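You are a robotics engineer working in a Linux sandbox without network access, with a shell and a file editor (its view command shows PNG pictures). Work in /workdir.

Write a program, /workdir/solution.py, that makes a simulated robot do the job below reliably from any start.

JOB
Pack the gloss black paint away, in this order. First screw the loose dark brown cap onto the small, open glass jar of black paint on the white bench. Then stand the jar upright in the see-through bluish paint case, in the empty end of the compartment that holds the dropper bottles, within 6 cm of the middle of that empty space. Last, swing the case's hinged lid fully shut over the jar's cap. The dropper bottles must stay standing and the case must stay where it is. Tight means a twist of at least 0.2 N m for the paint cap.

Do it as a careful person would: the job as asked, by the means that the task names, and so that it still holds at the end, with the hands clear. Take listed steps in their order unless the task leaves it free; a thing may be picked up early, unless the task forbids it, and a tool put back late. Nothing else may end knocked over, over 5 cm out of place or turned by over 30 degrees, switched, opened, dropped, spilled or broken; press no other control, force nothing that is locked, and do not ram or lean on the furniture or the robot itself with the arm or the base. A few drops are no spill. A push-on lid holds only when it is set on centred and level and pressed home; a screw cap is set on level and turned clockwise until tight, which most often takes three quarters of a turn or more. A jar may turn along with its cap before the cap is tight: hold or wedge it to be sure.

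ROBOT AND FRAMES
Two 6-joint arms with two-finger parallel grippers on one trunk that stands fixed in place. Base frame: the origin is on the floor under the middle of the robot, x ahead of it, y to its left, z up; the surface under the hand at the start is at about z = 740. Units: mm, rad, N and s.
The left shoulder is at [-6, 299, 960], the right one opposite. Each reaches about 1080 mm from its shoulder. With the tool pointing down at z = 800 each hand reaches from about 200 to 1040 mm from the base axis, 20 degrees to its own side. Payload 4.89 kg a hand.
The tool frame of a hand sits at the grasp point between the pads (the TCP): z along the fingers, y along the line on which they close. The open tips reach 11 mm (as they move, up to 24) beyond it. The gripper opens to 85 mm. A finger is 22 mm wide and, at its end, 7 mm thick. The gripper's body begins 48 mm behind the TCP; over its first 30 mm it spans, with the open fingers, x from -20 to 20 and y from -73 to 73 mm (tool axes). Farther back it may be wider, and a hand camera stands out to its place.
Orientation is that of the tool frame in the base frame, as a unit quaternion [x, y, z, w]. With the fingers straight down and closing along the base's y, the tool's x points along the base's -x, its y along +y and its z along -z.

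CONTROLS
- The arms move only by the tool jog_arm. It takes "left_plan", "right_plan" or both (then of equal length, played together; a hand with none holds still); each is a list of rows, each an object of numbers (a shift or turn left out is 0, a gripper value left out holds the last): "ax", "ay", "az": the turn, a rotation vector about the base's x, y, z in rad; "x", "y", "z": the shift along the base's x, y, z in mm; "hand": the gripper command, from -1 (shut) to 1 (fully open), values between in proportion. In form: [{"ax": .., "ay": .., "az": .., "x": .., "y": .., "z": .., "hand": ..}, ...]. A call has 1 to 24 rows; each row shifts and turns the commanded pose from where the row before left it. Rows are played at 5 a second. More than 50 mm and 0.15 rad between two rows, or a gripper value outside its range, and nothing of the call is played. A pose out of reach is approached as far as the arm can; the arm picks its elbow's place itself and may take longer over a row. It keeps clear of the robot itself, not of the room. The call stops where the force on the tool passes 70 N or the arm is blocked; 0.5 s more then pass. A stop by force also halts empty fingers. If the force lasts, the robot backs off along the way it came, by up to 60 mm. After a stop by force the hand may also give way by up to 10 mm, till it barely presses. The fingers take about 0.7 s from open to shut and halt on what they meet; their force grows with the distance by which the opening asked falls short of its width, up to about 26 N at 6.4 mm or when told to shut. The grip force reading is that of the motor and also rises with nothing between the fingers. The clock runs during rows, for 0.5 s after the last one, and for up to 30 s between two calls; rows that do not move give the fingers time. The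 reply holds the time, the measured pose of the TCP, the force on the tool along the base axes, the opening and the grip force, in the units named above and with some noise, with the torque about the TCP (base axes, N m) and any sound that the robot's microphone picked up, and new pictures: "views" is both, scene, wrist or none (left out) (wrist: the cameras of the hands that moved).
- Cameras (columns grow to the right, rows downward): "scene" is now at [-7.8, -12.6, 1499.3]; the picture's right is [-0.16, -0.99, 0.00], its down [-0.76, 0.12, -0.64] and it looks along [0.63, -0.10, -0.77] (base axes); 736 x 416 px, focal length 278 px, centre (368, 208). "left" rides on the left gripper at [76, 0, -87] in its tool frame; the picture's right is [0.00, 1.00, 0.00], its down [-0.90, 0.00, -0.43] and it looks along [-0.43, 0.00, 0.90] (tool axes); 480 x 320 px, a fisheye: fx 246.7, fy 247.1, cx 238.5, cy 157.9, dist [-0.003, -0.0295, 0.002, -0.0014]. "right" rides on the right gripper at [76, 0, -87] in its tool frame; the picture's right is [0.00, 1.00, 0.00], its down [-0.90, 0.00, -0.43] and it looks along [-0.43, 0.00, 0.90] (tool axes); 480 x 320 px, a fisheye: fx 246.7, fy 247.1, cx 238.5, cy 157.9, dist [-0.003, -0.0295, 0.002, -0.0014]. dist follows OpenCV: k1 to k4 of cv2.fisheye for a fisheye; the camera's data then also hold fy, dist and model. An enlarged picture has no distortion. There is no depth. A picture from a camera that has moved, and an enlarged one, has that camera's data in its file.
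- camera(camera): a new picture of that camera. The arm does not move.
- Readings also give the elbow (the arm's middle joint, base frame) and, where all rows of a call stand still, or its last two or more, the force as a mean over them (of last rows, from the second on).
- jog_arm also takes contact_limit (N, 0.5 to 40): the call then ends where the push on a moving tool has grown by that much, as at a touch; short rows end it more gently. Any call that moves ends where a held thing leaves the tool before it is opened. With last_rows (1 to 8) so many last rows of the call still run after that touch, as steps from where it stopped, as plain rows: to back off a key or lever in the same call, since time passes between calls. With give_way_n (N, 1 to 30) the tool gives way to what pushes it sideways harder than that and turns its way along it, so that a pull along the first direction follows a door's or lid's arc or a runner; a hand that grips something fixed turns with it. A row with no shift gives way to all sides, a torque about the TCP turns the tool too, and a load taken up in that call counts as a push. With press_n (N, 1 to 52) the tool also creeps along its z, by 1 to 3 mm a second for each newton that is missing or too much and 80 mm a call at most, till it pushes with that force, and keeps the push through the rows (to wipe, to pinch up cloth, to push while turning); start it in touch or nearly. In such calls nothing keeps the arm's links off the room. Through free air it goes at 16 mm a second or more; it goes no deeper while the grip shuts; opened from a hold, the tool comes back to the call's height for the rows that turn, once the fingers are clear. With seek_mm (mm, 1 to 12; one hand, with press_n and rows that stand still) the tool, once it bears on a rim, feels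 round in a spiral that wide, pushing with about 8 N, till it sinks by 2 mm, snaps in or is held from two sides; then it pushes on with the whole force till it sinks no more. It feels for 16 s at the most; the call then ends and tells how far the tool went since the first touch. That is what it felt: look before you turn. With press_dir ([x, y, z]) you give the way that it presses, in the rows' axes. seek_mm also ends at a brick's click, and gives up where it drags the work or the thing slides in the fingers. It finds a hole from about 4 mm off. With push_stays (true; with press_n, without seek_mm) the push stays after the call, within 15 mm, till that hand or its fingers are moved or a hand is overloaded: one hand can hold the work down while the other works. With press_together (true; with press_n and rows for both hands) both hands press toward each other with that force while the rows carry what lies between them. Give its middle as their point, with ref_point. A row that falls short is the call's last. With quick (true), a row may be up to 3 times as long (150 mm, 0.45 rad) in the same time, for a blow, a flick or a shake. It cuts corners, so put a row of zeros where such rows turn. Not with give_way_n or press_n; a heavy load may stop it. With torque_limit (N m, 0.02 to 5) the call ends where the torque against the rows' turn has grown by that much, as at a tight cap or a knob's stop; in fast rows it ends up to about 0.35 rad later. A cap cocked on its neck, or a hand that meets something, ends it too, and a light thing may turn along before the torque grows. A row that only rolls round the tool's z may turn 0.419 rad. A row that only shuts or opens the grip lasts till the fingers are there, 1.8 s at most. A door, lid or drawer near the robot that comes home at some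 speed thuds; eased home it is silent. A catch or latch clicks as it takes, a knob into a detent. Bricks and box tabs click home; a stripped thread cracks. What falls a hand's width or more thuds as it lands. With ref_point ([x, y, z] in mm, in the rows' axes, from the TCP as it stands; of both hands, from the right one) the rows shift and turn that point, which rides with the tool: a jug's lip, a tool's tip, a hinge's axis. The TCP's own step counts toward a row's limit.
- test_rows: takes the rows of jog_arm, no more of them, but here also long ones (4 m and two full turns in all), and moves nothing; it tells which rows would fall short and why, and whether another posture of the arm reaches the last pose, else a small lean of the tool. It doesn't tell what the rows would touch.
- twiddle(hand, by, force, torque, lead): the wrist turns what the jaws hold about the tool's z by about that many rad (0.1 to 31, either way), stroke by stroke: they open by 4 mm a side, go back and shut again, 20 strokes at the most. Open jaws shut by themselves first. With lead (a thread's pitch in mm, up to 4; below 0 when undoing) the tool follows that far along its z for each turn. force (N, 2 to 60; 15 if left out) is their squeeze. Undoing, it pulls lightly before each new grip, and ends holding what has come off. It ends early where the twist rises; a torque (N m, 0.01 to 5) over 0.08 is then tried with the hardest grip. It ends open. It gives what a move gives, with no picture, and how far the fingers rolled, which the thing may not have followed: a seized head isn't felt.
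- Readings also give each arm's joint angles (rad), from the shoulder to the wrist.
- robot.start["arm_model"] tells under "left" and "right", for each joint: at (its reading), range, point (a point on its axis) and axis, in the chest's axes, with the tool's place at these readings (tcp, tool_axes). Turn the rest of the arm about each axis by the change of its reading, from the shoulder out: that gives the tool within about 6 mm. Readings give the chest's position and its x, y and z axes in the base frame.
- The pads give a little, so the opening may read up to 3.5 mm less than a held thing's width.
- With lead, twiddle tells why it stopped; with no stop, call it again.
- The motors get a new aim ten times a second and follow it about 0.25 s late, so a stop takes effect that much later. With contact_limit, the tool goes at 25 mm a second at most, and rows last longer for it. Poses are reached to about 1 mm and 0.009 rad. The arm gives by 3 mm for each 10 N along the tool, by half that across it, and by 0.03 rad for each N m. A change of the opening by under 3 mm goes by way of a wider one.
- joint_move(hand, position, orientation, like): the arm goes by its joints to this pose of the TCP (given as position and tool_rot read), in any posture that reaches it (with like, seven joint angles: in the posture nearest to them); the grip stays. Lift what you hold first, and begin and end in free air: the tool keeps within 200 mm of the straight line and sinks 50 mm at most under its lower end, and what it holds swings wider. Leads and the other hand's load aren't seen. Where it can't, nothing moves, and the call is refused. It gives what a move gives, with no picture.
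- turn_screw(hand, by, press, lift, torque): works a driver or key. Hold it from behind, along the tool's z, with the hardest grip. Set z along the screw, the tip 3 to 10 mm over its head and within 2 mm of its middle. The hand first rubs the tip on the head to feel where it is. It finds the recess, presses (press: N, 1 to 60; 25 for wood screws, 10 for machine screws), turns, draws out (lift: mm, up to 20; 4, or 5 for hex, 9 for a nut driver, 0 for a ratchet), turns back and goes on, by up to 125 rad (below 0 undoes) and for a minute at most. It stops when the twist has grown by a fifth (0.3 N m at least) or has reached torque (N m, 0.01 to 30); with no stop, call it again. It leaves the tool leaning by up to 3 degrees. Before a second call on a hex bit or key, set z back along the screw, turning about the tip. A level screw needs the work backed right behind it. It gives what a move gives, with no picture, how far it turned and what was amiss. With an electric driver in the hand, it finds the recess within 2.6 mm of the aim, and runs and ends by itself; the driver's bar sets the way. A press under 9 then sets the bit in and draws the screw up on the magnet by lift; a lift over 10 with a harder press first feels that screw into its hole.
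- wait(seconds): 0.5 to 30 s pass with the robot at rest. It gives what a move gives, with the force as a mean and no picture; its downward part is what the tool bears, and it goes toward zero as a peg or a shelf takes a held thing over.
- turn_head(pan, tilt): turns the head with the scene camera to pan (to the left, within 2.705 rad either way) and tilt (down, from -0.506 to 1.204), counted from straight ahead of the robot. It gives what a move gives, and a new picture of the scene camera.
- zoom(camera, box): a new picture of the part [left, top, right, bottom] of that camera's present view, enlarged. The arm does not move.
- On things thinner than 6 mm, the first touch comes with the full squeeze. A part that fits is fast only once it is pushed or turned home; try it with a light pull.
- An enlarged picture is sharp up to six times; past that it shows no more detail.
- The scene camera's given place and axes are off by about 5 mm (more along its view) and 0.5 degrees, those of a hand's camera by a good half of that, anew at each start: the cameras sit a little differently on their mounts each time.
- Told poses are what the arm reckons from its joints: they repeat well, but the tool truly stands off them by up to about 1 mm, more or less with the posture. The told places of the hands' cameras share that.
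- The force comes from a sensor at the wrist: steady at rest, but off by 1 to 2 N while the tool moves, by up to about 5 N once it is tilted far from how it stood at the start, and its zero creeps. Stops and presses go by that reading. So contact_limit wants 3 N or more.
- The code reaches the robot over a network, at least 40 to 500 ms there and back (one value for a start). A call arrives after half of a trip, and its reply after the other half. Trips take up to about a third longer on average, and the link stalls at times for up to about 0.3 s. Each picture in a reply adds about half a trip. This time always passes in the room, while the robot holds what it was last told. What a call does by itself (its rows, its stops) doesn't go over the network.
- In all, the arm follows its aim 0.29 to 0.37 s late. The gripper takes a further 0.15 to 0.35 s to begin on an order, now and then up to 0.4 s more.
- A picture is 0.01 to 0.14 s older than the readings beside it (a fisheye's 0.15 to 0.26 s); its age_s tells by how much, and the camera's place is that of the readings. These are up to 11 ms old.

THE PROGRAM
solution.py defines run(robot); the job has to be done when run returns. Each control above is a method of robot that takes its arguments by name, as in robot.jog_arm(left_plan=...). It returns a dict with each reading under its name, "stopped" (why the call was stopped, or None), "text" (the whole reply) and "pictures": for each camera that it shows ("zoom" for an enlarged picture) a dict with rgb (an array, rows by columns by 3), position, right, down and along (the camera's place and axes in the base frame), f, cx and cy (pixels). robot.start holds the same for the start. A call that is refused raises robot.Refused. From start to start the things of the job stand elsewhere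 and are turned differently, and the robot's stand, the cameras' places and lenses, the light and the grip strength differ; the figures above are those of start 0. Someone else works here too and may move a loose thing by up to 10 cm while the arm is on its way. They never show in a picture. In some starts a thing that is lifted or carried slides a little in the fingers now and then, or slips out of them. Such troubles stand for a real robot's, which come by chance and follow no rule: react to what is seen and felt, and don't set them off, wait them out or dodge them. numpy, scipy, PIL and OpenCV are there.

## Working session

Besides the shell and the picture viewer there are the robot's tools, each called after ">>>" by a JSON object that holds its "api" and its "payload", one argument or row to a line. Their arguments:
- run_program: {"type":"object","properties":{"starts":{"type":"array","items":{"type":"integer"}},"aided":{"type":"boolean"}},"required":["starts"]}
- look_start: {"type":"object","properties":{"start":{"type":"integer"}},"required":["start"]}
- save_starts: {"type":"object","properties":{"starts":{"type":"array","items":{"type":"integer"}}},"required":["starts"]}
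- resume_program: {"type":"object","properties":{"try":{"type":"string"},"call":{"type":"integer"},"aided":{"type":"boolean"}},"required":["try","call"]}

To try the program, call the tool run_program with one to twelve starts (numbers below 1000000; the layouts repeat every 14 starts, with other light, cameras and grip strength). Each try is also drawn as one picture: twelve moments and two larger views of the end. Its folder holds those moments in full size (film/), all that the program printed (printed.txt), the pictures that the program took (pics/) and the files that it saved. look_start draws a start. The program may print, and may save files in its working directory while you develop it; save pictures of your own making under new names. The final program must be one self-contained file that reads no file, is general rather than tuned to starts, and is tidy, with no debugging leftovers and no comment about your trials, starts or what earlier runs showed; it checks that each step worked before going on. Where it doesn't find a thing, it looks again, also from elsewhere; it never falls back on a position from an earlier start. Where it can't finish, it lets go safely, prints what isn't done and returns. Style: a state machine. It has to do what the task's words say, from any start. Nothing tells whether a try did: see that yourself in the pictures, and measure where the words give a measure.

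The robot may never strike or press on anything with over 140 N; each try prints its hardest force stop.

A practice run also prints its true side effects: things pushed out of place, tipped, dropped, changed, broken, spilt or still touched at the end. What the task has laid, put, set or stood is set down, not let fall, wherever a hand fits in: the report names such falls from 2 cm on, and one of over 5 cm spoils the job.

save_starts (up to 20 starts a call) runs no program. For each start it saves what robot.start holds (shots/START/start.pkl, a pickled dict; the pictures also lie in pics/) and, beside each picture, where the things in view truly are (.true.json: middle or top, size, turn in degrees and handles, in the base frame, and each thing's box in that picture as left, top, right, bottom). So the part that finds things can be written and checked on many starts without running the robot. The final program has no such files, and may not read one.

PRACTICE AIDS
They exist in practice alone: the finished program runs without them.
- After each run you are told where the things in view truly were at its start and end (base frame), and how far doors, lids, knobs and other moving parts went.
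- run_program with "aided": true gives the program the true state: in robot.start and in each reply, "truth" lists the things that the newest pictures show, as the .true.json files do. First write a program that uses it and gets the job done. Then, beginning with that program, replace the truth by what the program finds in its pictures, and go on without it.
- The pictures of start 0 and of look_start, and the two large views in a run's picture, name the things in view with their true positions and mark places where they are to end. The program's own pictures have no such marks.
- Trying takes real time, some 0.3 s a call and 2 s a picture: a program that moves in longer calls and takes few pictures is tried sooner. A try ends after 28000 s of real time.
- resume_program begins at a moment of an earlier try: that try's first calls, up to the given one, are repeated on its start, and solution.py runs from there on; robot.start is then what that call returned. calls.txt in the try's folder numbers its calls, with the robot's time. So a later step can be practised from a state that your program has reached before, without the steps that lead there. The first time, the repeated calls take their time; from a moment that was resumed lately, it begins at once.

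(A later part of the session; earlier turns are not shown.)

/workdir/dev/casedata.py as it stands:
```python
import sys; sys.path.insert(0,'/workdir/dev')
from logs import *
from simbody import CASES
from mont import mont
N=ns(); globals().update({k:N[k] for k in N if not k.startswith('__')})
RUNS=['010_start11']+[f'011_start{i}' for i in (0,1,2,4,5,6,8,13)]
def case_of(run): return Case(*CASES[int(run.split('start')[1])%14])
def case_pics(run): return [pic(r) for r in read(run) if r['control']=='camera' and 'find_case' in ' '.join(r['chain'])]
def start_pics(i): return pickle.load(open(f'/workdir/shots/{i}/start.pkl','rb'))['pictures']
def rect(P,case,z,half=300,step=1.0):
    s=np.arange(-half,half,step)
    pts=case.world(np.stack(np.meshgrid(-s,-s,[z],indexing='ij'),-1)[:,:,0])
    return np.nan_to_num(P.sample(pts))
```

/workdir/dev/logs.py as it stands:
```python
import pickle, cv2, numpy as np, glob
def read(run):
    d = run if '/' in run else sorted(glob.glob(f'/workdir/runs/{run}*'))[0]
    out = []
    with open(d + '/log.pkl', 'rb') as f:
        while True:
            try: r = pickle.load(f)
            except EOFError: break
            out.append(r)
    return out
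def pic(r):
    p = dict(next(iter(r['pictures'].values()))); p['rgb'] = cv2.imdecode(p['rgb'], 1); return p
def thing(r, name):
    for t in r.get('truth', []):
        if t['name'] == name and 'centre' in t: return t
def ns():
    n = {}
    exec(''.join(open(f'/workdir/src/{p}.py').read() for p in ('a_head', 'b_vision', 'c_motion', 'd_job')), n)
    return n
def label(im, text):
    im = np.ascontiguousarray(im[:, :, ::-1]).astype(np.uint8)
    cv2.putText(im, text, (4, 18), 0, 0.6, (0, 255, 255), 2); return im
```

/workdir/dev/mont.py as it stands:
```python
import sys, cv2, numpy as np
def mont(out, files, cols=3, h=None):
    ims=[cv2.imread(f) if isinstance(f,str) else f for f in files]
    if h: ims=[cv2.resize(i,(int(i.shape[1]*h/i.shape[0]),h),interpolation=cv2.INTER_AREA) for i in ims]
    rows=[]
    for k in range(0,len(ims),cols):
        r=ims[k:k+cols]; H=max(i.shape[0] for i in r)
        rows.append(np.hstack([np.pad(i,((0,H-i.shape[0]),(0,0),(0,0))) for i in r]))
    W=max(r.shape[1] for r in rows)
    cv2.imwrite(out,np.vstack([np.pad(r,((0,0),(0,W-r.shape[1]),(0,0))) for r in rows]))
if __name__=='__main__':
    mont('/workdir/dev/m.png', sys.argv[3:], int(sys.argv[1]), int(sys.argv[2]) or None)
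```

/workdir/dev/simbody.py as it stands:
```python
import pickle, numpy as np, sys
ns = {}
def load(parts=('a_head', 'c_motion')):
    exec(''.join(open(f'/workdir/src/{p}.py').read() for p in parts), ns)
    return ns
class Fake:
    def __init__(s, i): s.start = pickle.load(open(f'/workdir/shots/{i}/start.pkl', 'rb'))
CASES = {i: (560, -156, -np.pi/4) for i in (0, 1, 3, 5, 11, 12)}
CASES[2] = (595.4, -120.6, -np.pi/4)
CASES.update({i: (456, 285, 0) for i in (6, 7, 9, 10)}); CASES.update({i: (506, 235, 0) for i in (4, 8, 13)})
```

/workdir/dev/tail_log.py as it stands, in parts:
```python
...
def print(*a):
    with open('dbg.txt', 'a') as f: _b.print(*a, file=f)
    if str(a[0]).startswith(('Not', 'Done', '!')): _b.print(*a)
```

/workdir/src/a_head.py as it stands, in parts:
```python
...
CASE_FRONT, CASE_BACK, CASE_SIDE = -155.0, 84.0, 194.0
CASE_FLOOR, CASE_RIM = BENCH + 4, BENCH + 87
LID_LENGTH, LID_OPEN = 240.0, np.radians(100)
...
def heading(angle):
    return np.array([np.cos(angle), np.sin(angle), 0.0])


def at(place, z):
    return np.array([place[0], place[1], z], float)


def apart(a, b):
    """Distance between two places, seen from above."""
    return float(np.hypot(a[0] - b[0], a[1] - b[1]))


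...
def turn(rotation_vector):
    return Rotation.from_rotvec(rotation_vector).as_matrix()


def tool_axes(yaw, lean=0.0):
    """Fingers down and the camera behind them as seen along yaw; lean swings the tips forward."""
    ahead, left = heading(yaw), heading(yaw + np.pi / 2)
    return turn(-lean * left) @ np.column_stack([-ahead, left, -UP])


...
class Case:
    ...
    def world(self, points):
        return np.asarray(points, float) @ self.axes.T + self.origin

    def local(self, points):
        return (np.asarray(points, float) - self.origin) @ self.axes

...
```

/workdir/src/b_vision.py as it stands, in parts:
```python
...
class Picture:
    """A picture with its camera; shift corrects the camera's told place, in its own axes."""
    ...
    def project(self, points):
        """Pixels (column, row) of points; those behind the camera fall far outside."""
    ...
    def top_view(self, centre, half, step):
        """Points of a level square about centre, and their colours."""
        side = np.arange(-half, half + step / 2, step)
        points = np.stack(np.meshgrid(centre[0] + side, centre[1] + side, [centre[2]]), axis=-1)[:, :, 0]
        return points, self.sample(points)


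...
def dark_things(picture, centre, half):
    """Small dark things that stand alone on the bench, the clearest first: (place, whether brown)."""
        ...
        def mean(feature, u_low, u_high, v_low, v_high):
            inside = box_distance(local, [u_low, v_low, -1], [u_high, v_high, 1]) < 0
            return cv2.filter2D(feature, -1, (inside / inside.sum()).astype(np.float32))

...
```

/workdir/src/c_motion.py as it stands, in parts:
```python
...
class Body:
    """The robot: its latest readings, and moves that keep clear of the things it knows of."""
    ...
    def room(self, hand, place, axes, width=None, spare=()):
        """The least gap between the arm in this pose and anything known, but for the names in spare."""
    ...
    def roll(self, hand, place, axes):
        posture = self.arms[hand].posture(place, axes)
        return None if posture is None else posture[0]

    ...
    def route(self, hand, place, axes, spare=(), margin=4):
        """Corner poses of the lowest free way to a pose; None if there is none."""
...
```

```bash
cd /workdir && cat > dev/t2.py <<'E'
import sys,time; sys.path.insert(0,'/workdir/dev')
from casedata import *
np.set_printoptions(linewidth=200,suppress=True)
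ims=[]
for run in RUNS:
    t=case_of(run); L=read(run)
    jar=np.array([thing(r,'paint jar') for r in L if thing(r,'paint jar')][0]['centre']); cap=np.array([thing(r,'paint cap') for r in L if thing(r,'paint cap')][0]['centre'])
    P=Picture(pic([r for r in L if r.get('pictures') and 'survey' in ' '.join(r['chain'])][0]))
    print(run)
    for p,b in dark_things(P,t.world([-30,430,0]),270):
        pts,rgb=P.top_view(p,40,2); g=np.log(rgb.mean(-1)+10); core=ndimage.gaussian_filter(np.nan_to_num(g,nan=5.2),2)
        ring=np.sort([ndimage.map_coordinates(core,(20+13*heading(a)[:2])[:,None],order=1)[0] for a in np.arange(12)*np.pi/6])
        k='JAR' if apart(p,jar)<15 else 'CAP' if apart(p,cap)<15 else '   '
        print('  ',k,t.local(p)[:2].round(),P.project(p).round(),core[20,20].round(2),(ring-core[20,20]).round(1))
E
python3 dev/t2.py | head -70
```

```text
010_start11
   JAR [-108.  361.] [209.  41.] 3.35 [1.3 1.4 1.7 1.7 1.9 1.9 1.9 1.9 1.9 1.9 2.  2. ]
   CAP [ -6. 465.] [283. 112.] 4.01 [1.  1.1 1.2 1.2 1.3 1.3 1.3 1.3 1.3 1.3 1.3 1.3]
       [-174.  235.] [123.   6.] 4.01 [0.4 0.8 1.  1.  1.  1.2 1.2 1.2 1.3 1.4 1.4 1.4]
       [161. 239.] [149. 204.] 4.13 [-0.1  0.   0.3  1.   1.   1.   1.   1.1  1.1  1.1  1.1  1.1]
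       [-177.  195.] [101.  10.] 3.97 [-0.6  0.2  0.2  0.6  0.7  1.1  1.2  1.2  1.3  1.4  1.4  1.4]
       [176. 543.] [316. 211.] 4.01 [-0.  -0.   0.6  0.6  0.6  0.7  1.   1.1  1.1  1.1  1.2  1.4]
011_start0
   CAP [ -6. 471.] [287. 113.] 4.0 [1.1 1.1 1.2 1.3 1.3 1.3 1.3 1.3 1.3 1.3 1.3 1.3]
   JAR [ 46. 277.] [160. 146.] 3.83 [1.  1.  1.1 1.1 1.2 1.2 1.3 1.3 1.3 1.4 1.4 1.4]
       [-176.  236.] [125.   6.] 4.0 [0.4 0.8 1.  1.1 1.1 1.2 1.2 1.2 1.4 1.4 1.4 1.4]
       [167. 253.] [157. 207.] 4.07 [-0.   0.2  0.3  1.   1.   1.   1.1  1.1  1.1  1.1  1.1  1.2]
       [-177.  195.] [102.  10.] 3.96 [-0.5  0.1  0.2  0.7  0.8  1.1  1.1  1.2  1.3  1.4  1.4  1.4]
       [160. 557.] [325. 204.] 4.15 [-0.2 -0.1  0.6  0.7  0.8  0.9  1.1  1.2  1.2  1.2  1.3  1.3]
011_start1
   CAP [ -7. 470.] [287. 111.] 4.07 [1.1 1.1 1.2 1.2 1.2 1.3 1.3 1.3 1.3 1.3 1.3 1.3]
   JAR [ 14. 536.] [327. 126.] 3.99 [1.1 1.1 1.1 1.1 1.1 1.3 1.3 1.3 1.4 1.4 1.4 1.4]
       [-178.  236.] [126.   4.] 4.24 [0.3 0.8 0.9 0.9 1.  1.  1.  1.  1.2 1.2 1.2 1.2]
       [158. 239.] [150. 203.] 4.22 [-0.1  0.2  0.3  1.   1.   1.   1.1  1.1  1.1  1.1  1.1  1.1]
       [161. 556.] [325. 204.] 4.15 [-0.1 -0.   0.6  0.7  0.9  1.   1.2  1.2  1.3  1.3  1.3  1.3]
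       [-183.  201.] [106.   6.] 4.18 [-0.5  0.1  0.5  0.7  0.9  1.   1.   1.   1.2  1.3  1.3  1.3]
011_start2
   CAP [-10. 470.] [286. 110.] 4.03 [1.1 1.1 1.2 1.2 1.3 1.3 1.3 1.3 1.3 1.3 1.3 1.3]
       [-181.  219.] [115.   5.] 4.09 [0.3 0.9 1.  1.  1.  1.1 1.1 1.1 1.3 1.3 1.3 1.3]
   JAR [-163.  495.] [307.   7.] 4.11 [0.5 0.5 0.9 1.  1.1 1.1 1.1 1.1 1.1 1.2 1.2 1.3]
       [150. 239.] [149. 200.] 4.15 [-0.1  0.2  0.3  1.   1.   1.1  1.1  1.1  1.1  1.1  1.1  1.1]
       [158. 562.] [327. 203.] 4.05 [-0.1 -0.1  0.7  0.8  0.9  1.1  1.2  1.3  1.3  1.4  1.4  1.4]
011_start4
       [-186.  200.] [104.   4.] 3.48 [0.1 0.6 1.  1.  1.2 1.6 1.6 1.7 1.7 1.7 1.7 1.7]
   CAP [ -8. 478.] [291. 111.] 4.02 [1.  1.  1.2 1.2 1.2 1.3 1.3 1.3 1.3 1.3 1.3 1.3]
   JAR [-124.  500.] [310.  32.] 4.13 [0.5 0.6 1.  1.  1.2 1.2 1.2 1.3 1.3 1.3 1.3 1.3]
       [-176.  252.] [134.   3.] 4.16 [0.3 0.8 0.9 1.  1.  1.  1.  1.  1.1 1.2 1.2 1.2]
       [178. 248.] [155. 212.] 4.1 [-0.  -0.   0.8  0.9  1.   1.   1.   1.   1.1  1.1  1.1  1.1]
       [186. 574.] [330. 215.] 3.92 [-0.   0.   0.7  0.9  0.9  1.   1.1  1.2  1.2  1.3  1.4  1.5]
       [240. 656.] [360. 232.] 4.38 [-0.   0.1  0.3  0.4  0.6  0.6  0.6  0.6  0.7  0.7  0.7  0.8]
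011_start5
   CAP [-10. 467.] [285. 109.] 4.12 [1.1 1.1 1.2 1.2 1.3 1.3 1.3 1.3 1.3 1.3 1.3 1.3]
   JAR [-133.  225.] [119.  33.] 4.06 [0.6 0.6 0.9 1.  1.1 1.2 1.2 1.3 1.4 1.4 1.4 1.4]
       [151. 229.] [144. 199.] 4.17 [-0.1 -0.   0.6  0.9  1.   1.1  1.1  1.1  1.1  1.1  1.2  1.2]
       [151. 552.] [323. 200.] 4.21 [-0.2 -0.1  0.8  0.9  0.9  1.   1.2  1.3  1.3  1.3  1.3  1.3]
       [-181.  231.] [123.   2.] 4.42 [0.2 0.8 0.8 0.8 0.8 0.8 0.8 0.9 1.  1.  1.1 1.1]
       [-184.  202.] [107.   5.] 4.45 [-1.   0.1  0.3  0.6  0.7  0.7  0.7  0.7  1.   1.   1.   1. ]
011_start6
       [-186.  204.] [107.   4.] 3.7 [0.7 0.8 1.2 1.2 1.3 1.5 1.5 1.5 1.5 1.6 1.7 1.7]
   CAP [-10. 472.] [288. 110.] 4.13 [1.  1.  1.2 1.2 1.2 1.3 1.3 1.3 1.3 1.3 1.3 1.3]
   JAR [ -6. 264.] [148. 114.] 3.96 [0.9 1.  1.  1.  1.1 1.3 1.3 1.3 1.4 1.4 1.4 1.4]
       [164. 240.] [151. 206.] 4.25 [-0.  -0.   0.8  0.8  1.   1.   1.1  1.1  1.1  1.1  1.1  1.1]
       [-178.  246.] [131.   3.] 4.42 [0.3 0.6 0.7 0.8 0.8 0.8 0.8 1.  1.  1.1 1.1 1.1]
       [170. 562.] [327. 208.] 4.05 [-0.   0.   0.7  0.8  0.9  1.   1.2  1.3  1.3  1.4  1.4  1.5]
       [-200.  160.] [84.  3.] 3.71 [0.1 0.1 0.3 0.5 0.6 0.7 0.8 1.3 1.5 1.5 1.5 1.5]
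       [160. 614.] [353. 203.] 3.87 [0.3 0.3 0.3 0.4 0.4 0.7 1.1 1.1 1.2 1.3 1.3 1.3]
       [240. 658.] [361. 232.] 4.4 [0.1 0.2 0.5 0.6 0.6 0.7 0.7 0.7 0.8 0.8 0.8 0.8]
011_start8
       [-186.  200.] [104.   4.] 3.34 [0.1 0.7 1.2 1.2 1.4 1.7 1.8 1.8 1.9 1.9 1.9 1.9]
   CAP [ -8. 476.] [290. 110.] 4.08 [1.  1.  1.2 1.2 1.2 1.3 1.3 1.3 1.3 1.3 1.3 1.3]
   JAR [-100.  528.] [328.  51.] 4.03 [0.6 0.7 1.  1.  1.3 1.3 1.4 1.4 1.4 1.4 1.4 1.4]
       [-176.  252.] [134.   3.] 4.19 [0.3 0.8 0.9 1.  1.  1.  1.  1.  1.1 1.1 1.1 1.2]
       [168. 240.] [150. 207.] 4.25 [-0.1 -0.1  0.8  0.9  1.   1.   1.   1.   1.1  1.1  1.1  1.1]
       [178. 566.] [327. 211.] 4.07 [-0.  -0.   0.7  0.7  1.   1.   1.2  1.2  1.3  1.3  1.4  1.4]
011_start13
       [-186.  198.] [104.   4.] 3.43 [0.1 0.7 1.1 1.2 1.3 1.7 1.7 1.8 1.8 1.8 1.8 1.8]
   CAP [-10. 462.] [282. 109.] 4.04 [1.1 1.1 1.2 1.2 1.2 1.3 1.3 1.3 1.3 1.3 1.3 1.3]
       [148. 542.] [319. 198.] 4.07 [-0.1 -0.   0.8  0.9  1.   1.2  1.3  1.3  1.4  1.4  1.4  1.4]
       [-176.  248.] [133.   3.] 4.18 [0.3 0.8 0.8 1.  1.  1.  1.  1.  1.1 1.1 1.1 1.2]
   JAR [-48. 224.] [123.  88.] 3.89 [0.7 0.8 0.8 0.9 0.9 1.  1.1 1.1 1.1 1.3 1.3 1.3]
       [148. 236.] [148. 198.] 4.15 [-0.1 -0.   0.8  0.8  1.   1.   1.1  1.1  1.1  1.1  1.1  1.1]
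       [240. 648.] [358. 232.] 4.32 [-0.  -0.   0.1  0.2  0.3  0.4  0.7  0.7  0.8  0.8  0.8  0.8]
```

```bash
cd /workdir && python3 - <<'E'
import sys; sys.path.insert(0,'dev')
from casedata import *
ims=[]
for run in ['011_start0','011_start5','011_start6']:
    L=[r for r in read(run) if r['control']=='zoom' and r['chain'][1] in ('take_cap','set_cap','screw_cap','tighten','stand_jar') and 'look_down' not in r['chain']]
    for r in L[:12]: ims.append(label(pic(r)['rgb'],f"{run[4:]} {r['n']} {r['chain'][1]}"))
    ims+=[np.zeros((480,480,3),np.uint8)]*(12-len(L[:12]))
mont('dev/m.png', ims, 6, 320)
E
```

```text
(no output)
```

View /workdir/dev/m.png

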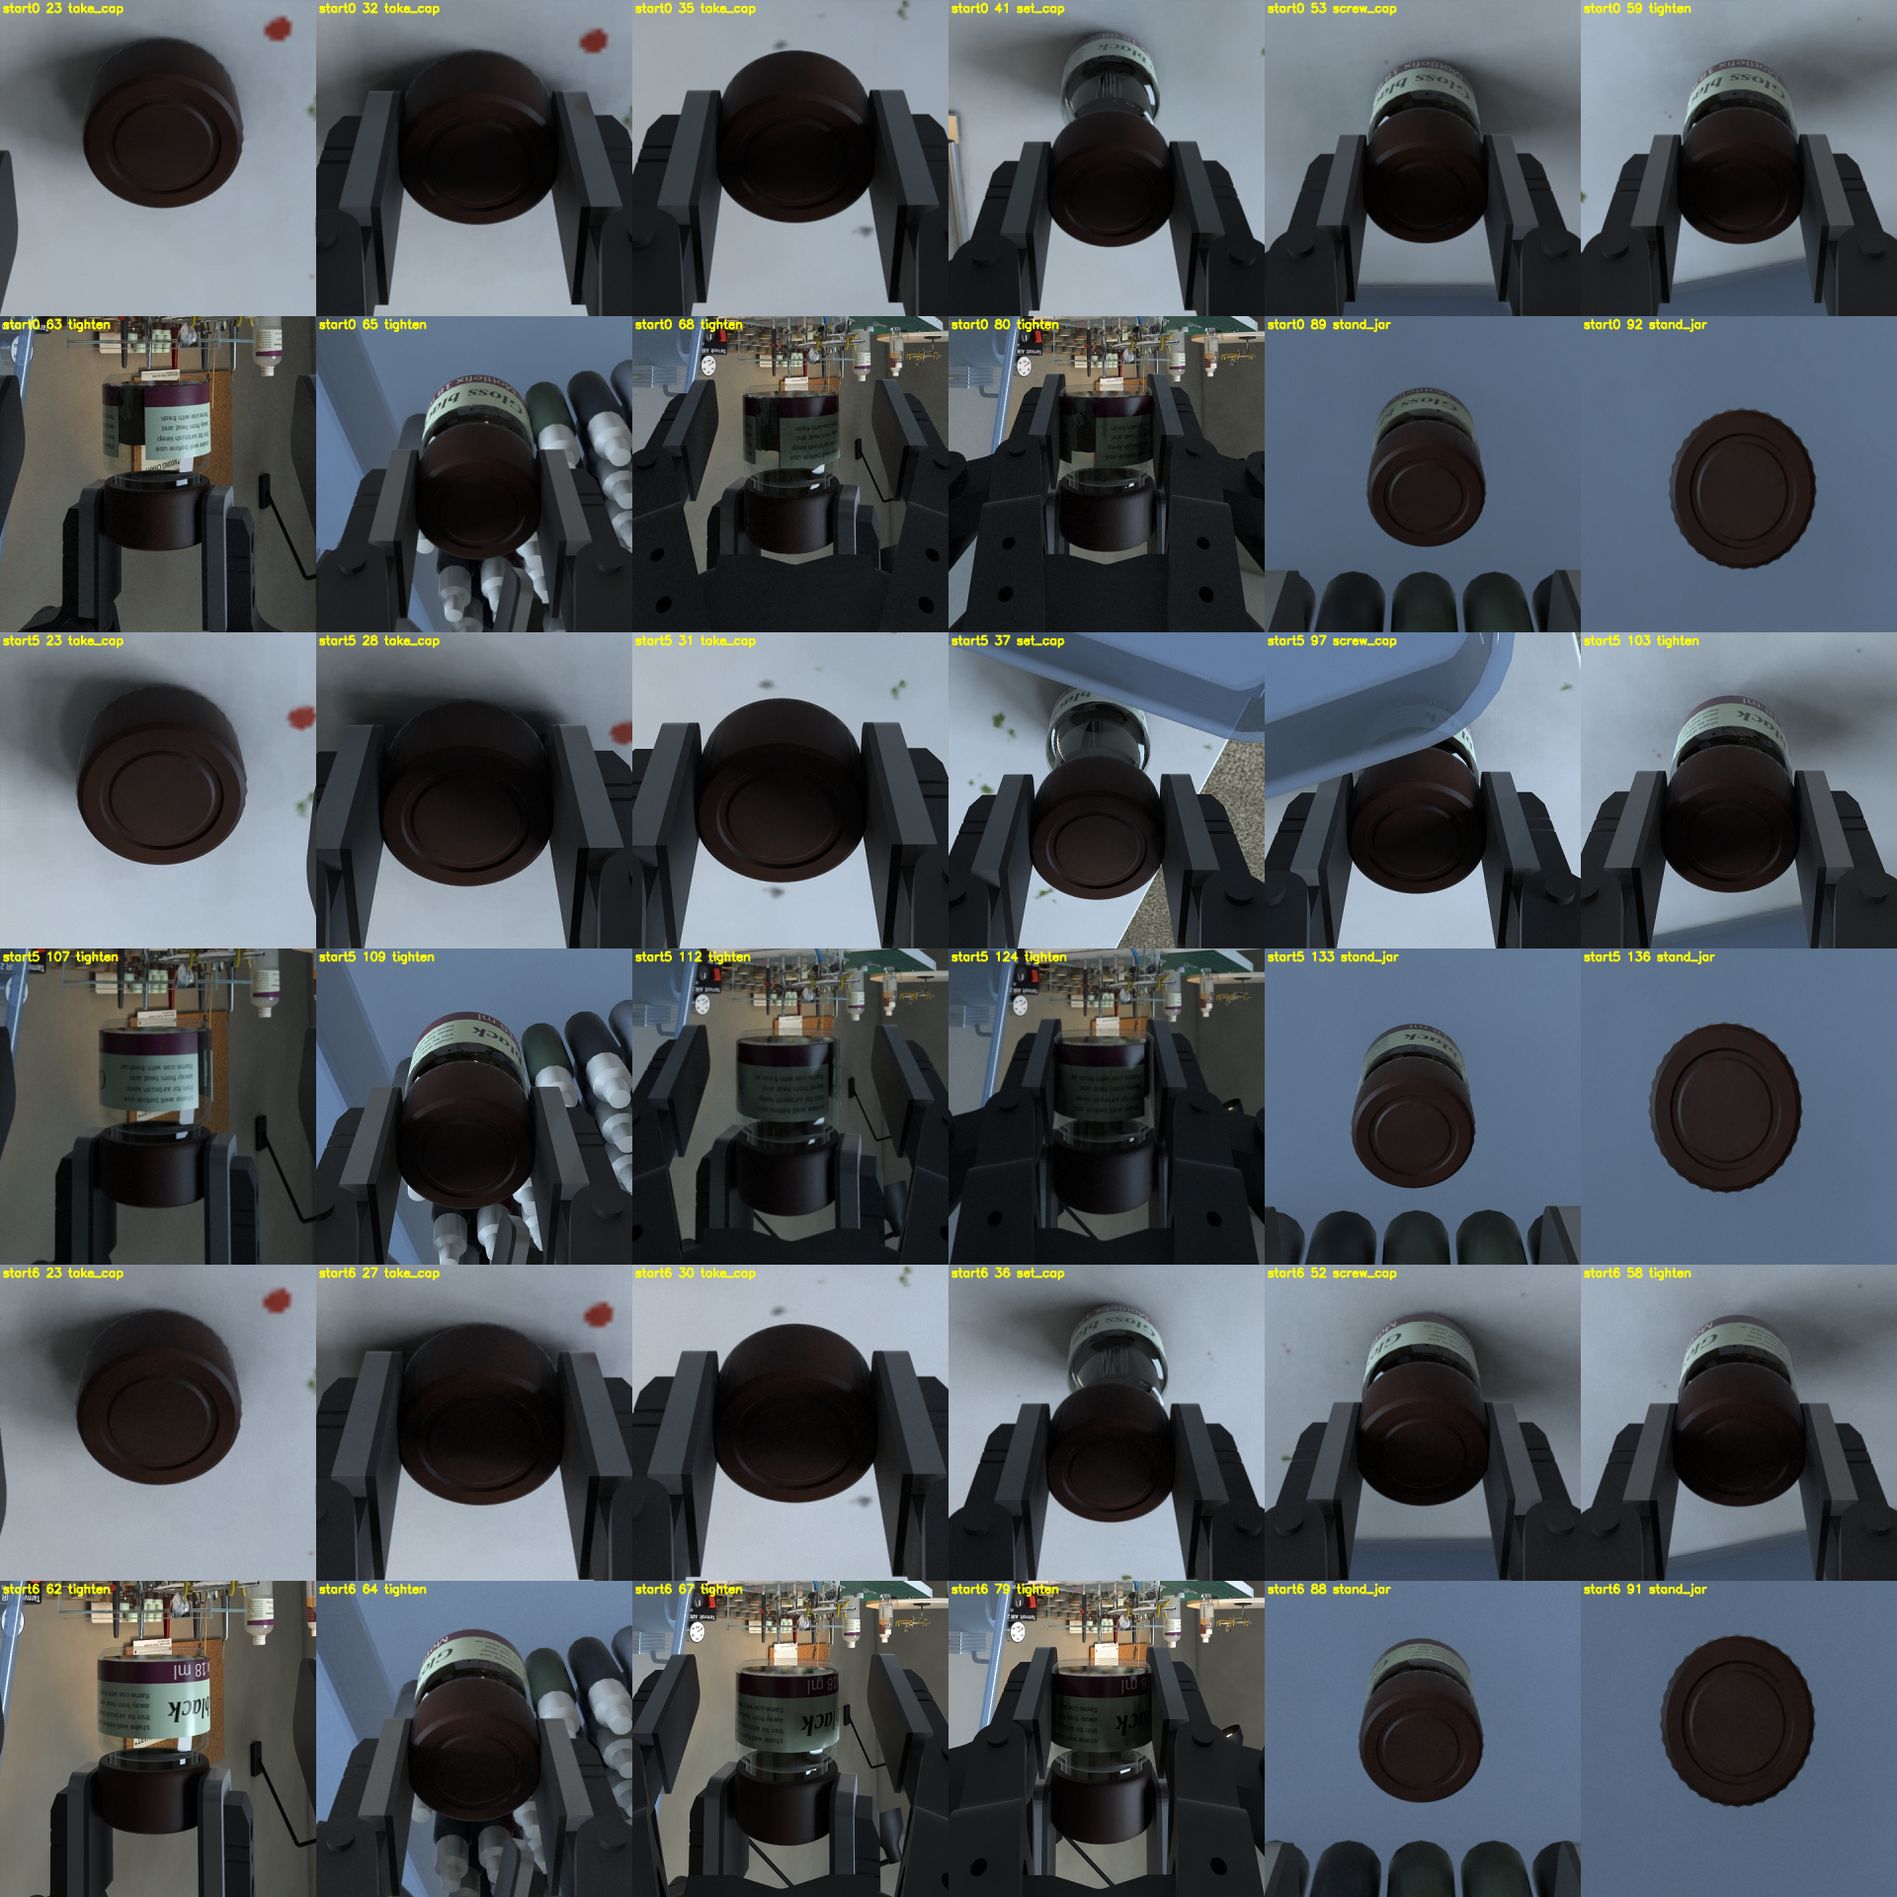

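```bash
cd /workdir && cat > dev/t3.py <<'E'
import sys; sys.path.insert(0,'/workdir/dev')
from casedata import *
from simbody import Fake
np.set_printoptions(linewidth=200,suppress=True,precision=2)
for run,i in (('011_start6',6),('011_start4',4),('011_start0',0)):
    L=read(run); b=Body(Fake(i)); case=b.case=case_of(run)
    k=[j for j,r in enumerate(L) if 'shut_lid' in r['chain'] and r['arguments'].get('right_plan')][0]
    b.reading=L[k]['reading']
    gap,bite,v=56,24,-70
    def pose(angle):
        lean = np.clip(np.pi / 2 - angle, -0.1, 0.6)
        axes = turn(-lean * case.v) @ tool_axes(case.yaw + np.pi / 2)
        edge = case.world([CASE_BACK - LID_LENGTH * np.cos(angle), v, CASE_RIM + LID_LENGTH * np.sin(angle)])
        return edge - (gap / 2 - 6) * axes[:, 1] + (bite - 20) * axes[:, 2], axes
    place,axes=pose(LID_OPEN-0.09); goal=place-70*axes[:,2]
    s=(b.place('right'),b.axes('right'))
    print(run,'start',s[0],b.room('right',*s),b.roll('right',*s),'goal',goal,b.room('right',goal,axes),b.roll('right',goal,axes), 'left',b.place('left'))
    print([ (round(a),round(b.room('right',*pose(np.radians(a)),spare=('case',)),1)) for a in (95,80,60,40,20,10)])
    for z in (950,1000,1110): print(z, b.room('right',at(s[0],z),s[1]), b.room('right',at(s[0],z),s[1],spare=('left',)))
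    print(b.route('right',goal,axes) is not None)
E
python3 dev/t3.py
```

```text
011_start6 start [402.8 352.1 888.4] 14.343665490740818 -0.03257926556880566 goal [ 587.76  215.   1130.05] -inf None left [ 395.3  665.  1040.2]
[(95, np.float64(158.0)), (80, np.float64(158.0)), (60, np.float64(69.4)), (40, np.float64(7.0)), (20, np.float64(-18.2)), (10, np.float64(-24.4))]
950 64.63460365412891 75.94366549074084
1000 70.13937020644406 115.03917280922673
1110 77.10104070263296 134.91644993078907
False
011_start4 start [452.3 302.4 889.1] 14.852321863657153 -0.09532336969327196 goal [ 637.76  165.   1130.05] -inf None left [ 445.3  614.3 1039.7]
[(95, np.float64(157.9)), (80, np.float64(157.9)), (60, np.float64(137.2)), (40, np.float64(85.2)), (20, np.float64(52.7)), (10, np.float64(44.8))]
950 75.75232186365724 75.75232186365724
1000 115.50052719521264 115.50052719521264
1110 135.35716894783994 135.35716894783994
False
011_start0 start [569.6 -69.9 889.4] 15.168042293143799 0.09266234763132405 goal [ 603.67 -298.66 1130.05] 45.97398158981386 -0.8359856830899919 left [ 785.7  155.2 1040.4]
[(95, np.float64(157.8)), (80, np.float64(157.8)), (60, np.float64(157.8)), (40, np.float64(157.8)), (20, np.float64(143.4)), (10, np.float64(102.9))]
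950 75.76804229314382 75.76804229314382
1000 92.52215383210918 92.52215383210918
1110 118.59141444215885 118.59141444215885
True
```

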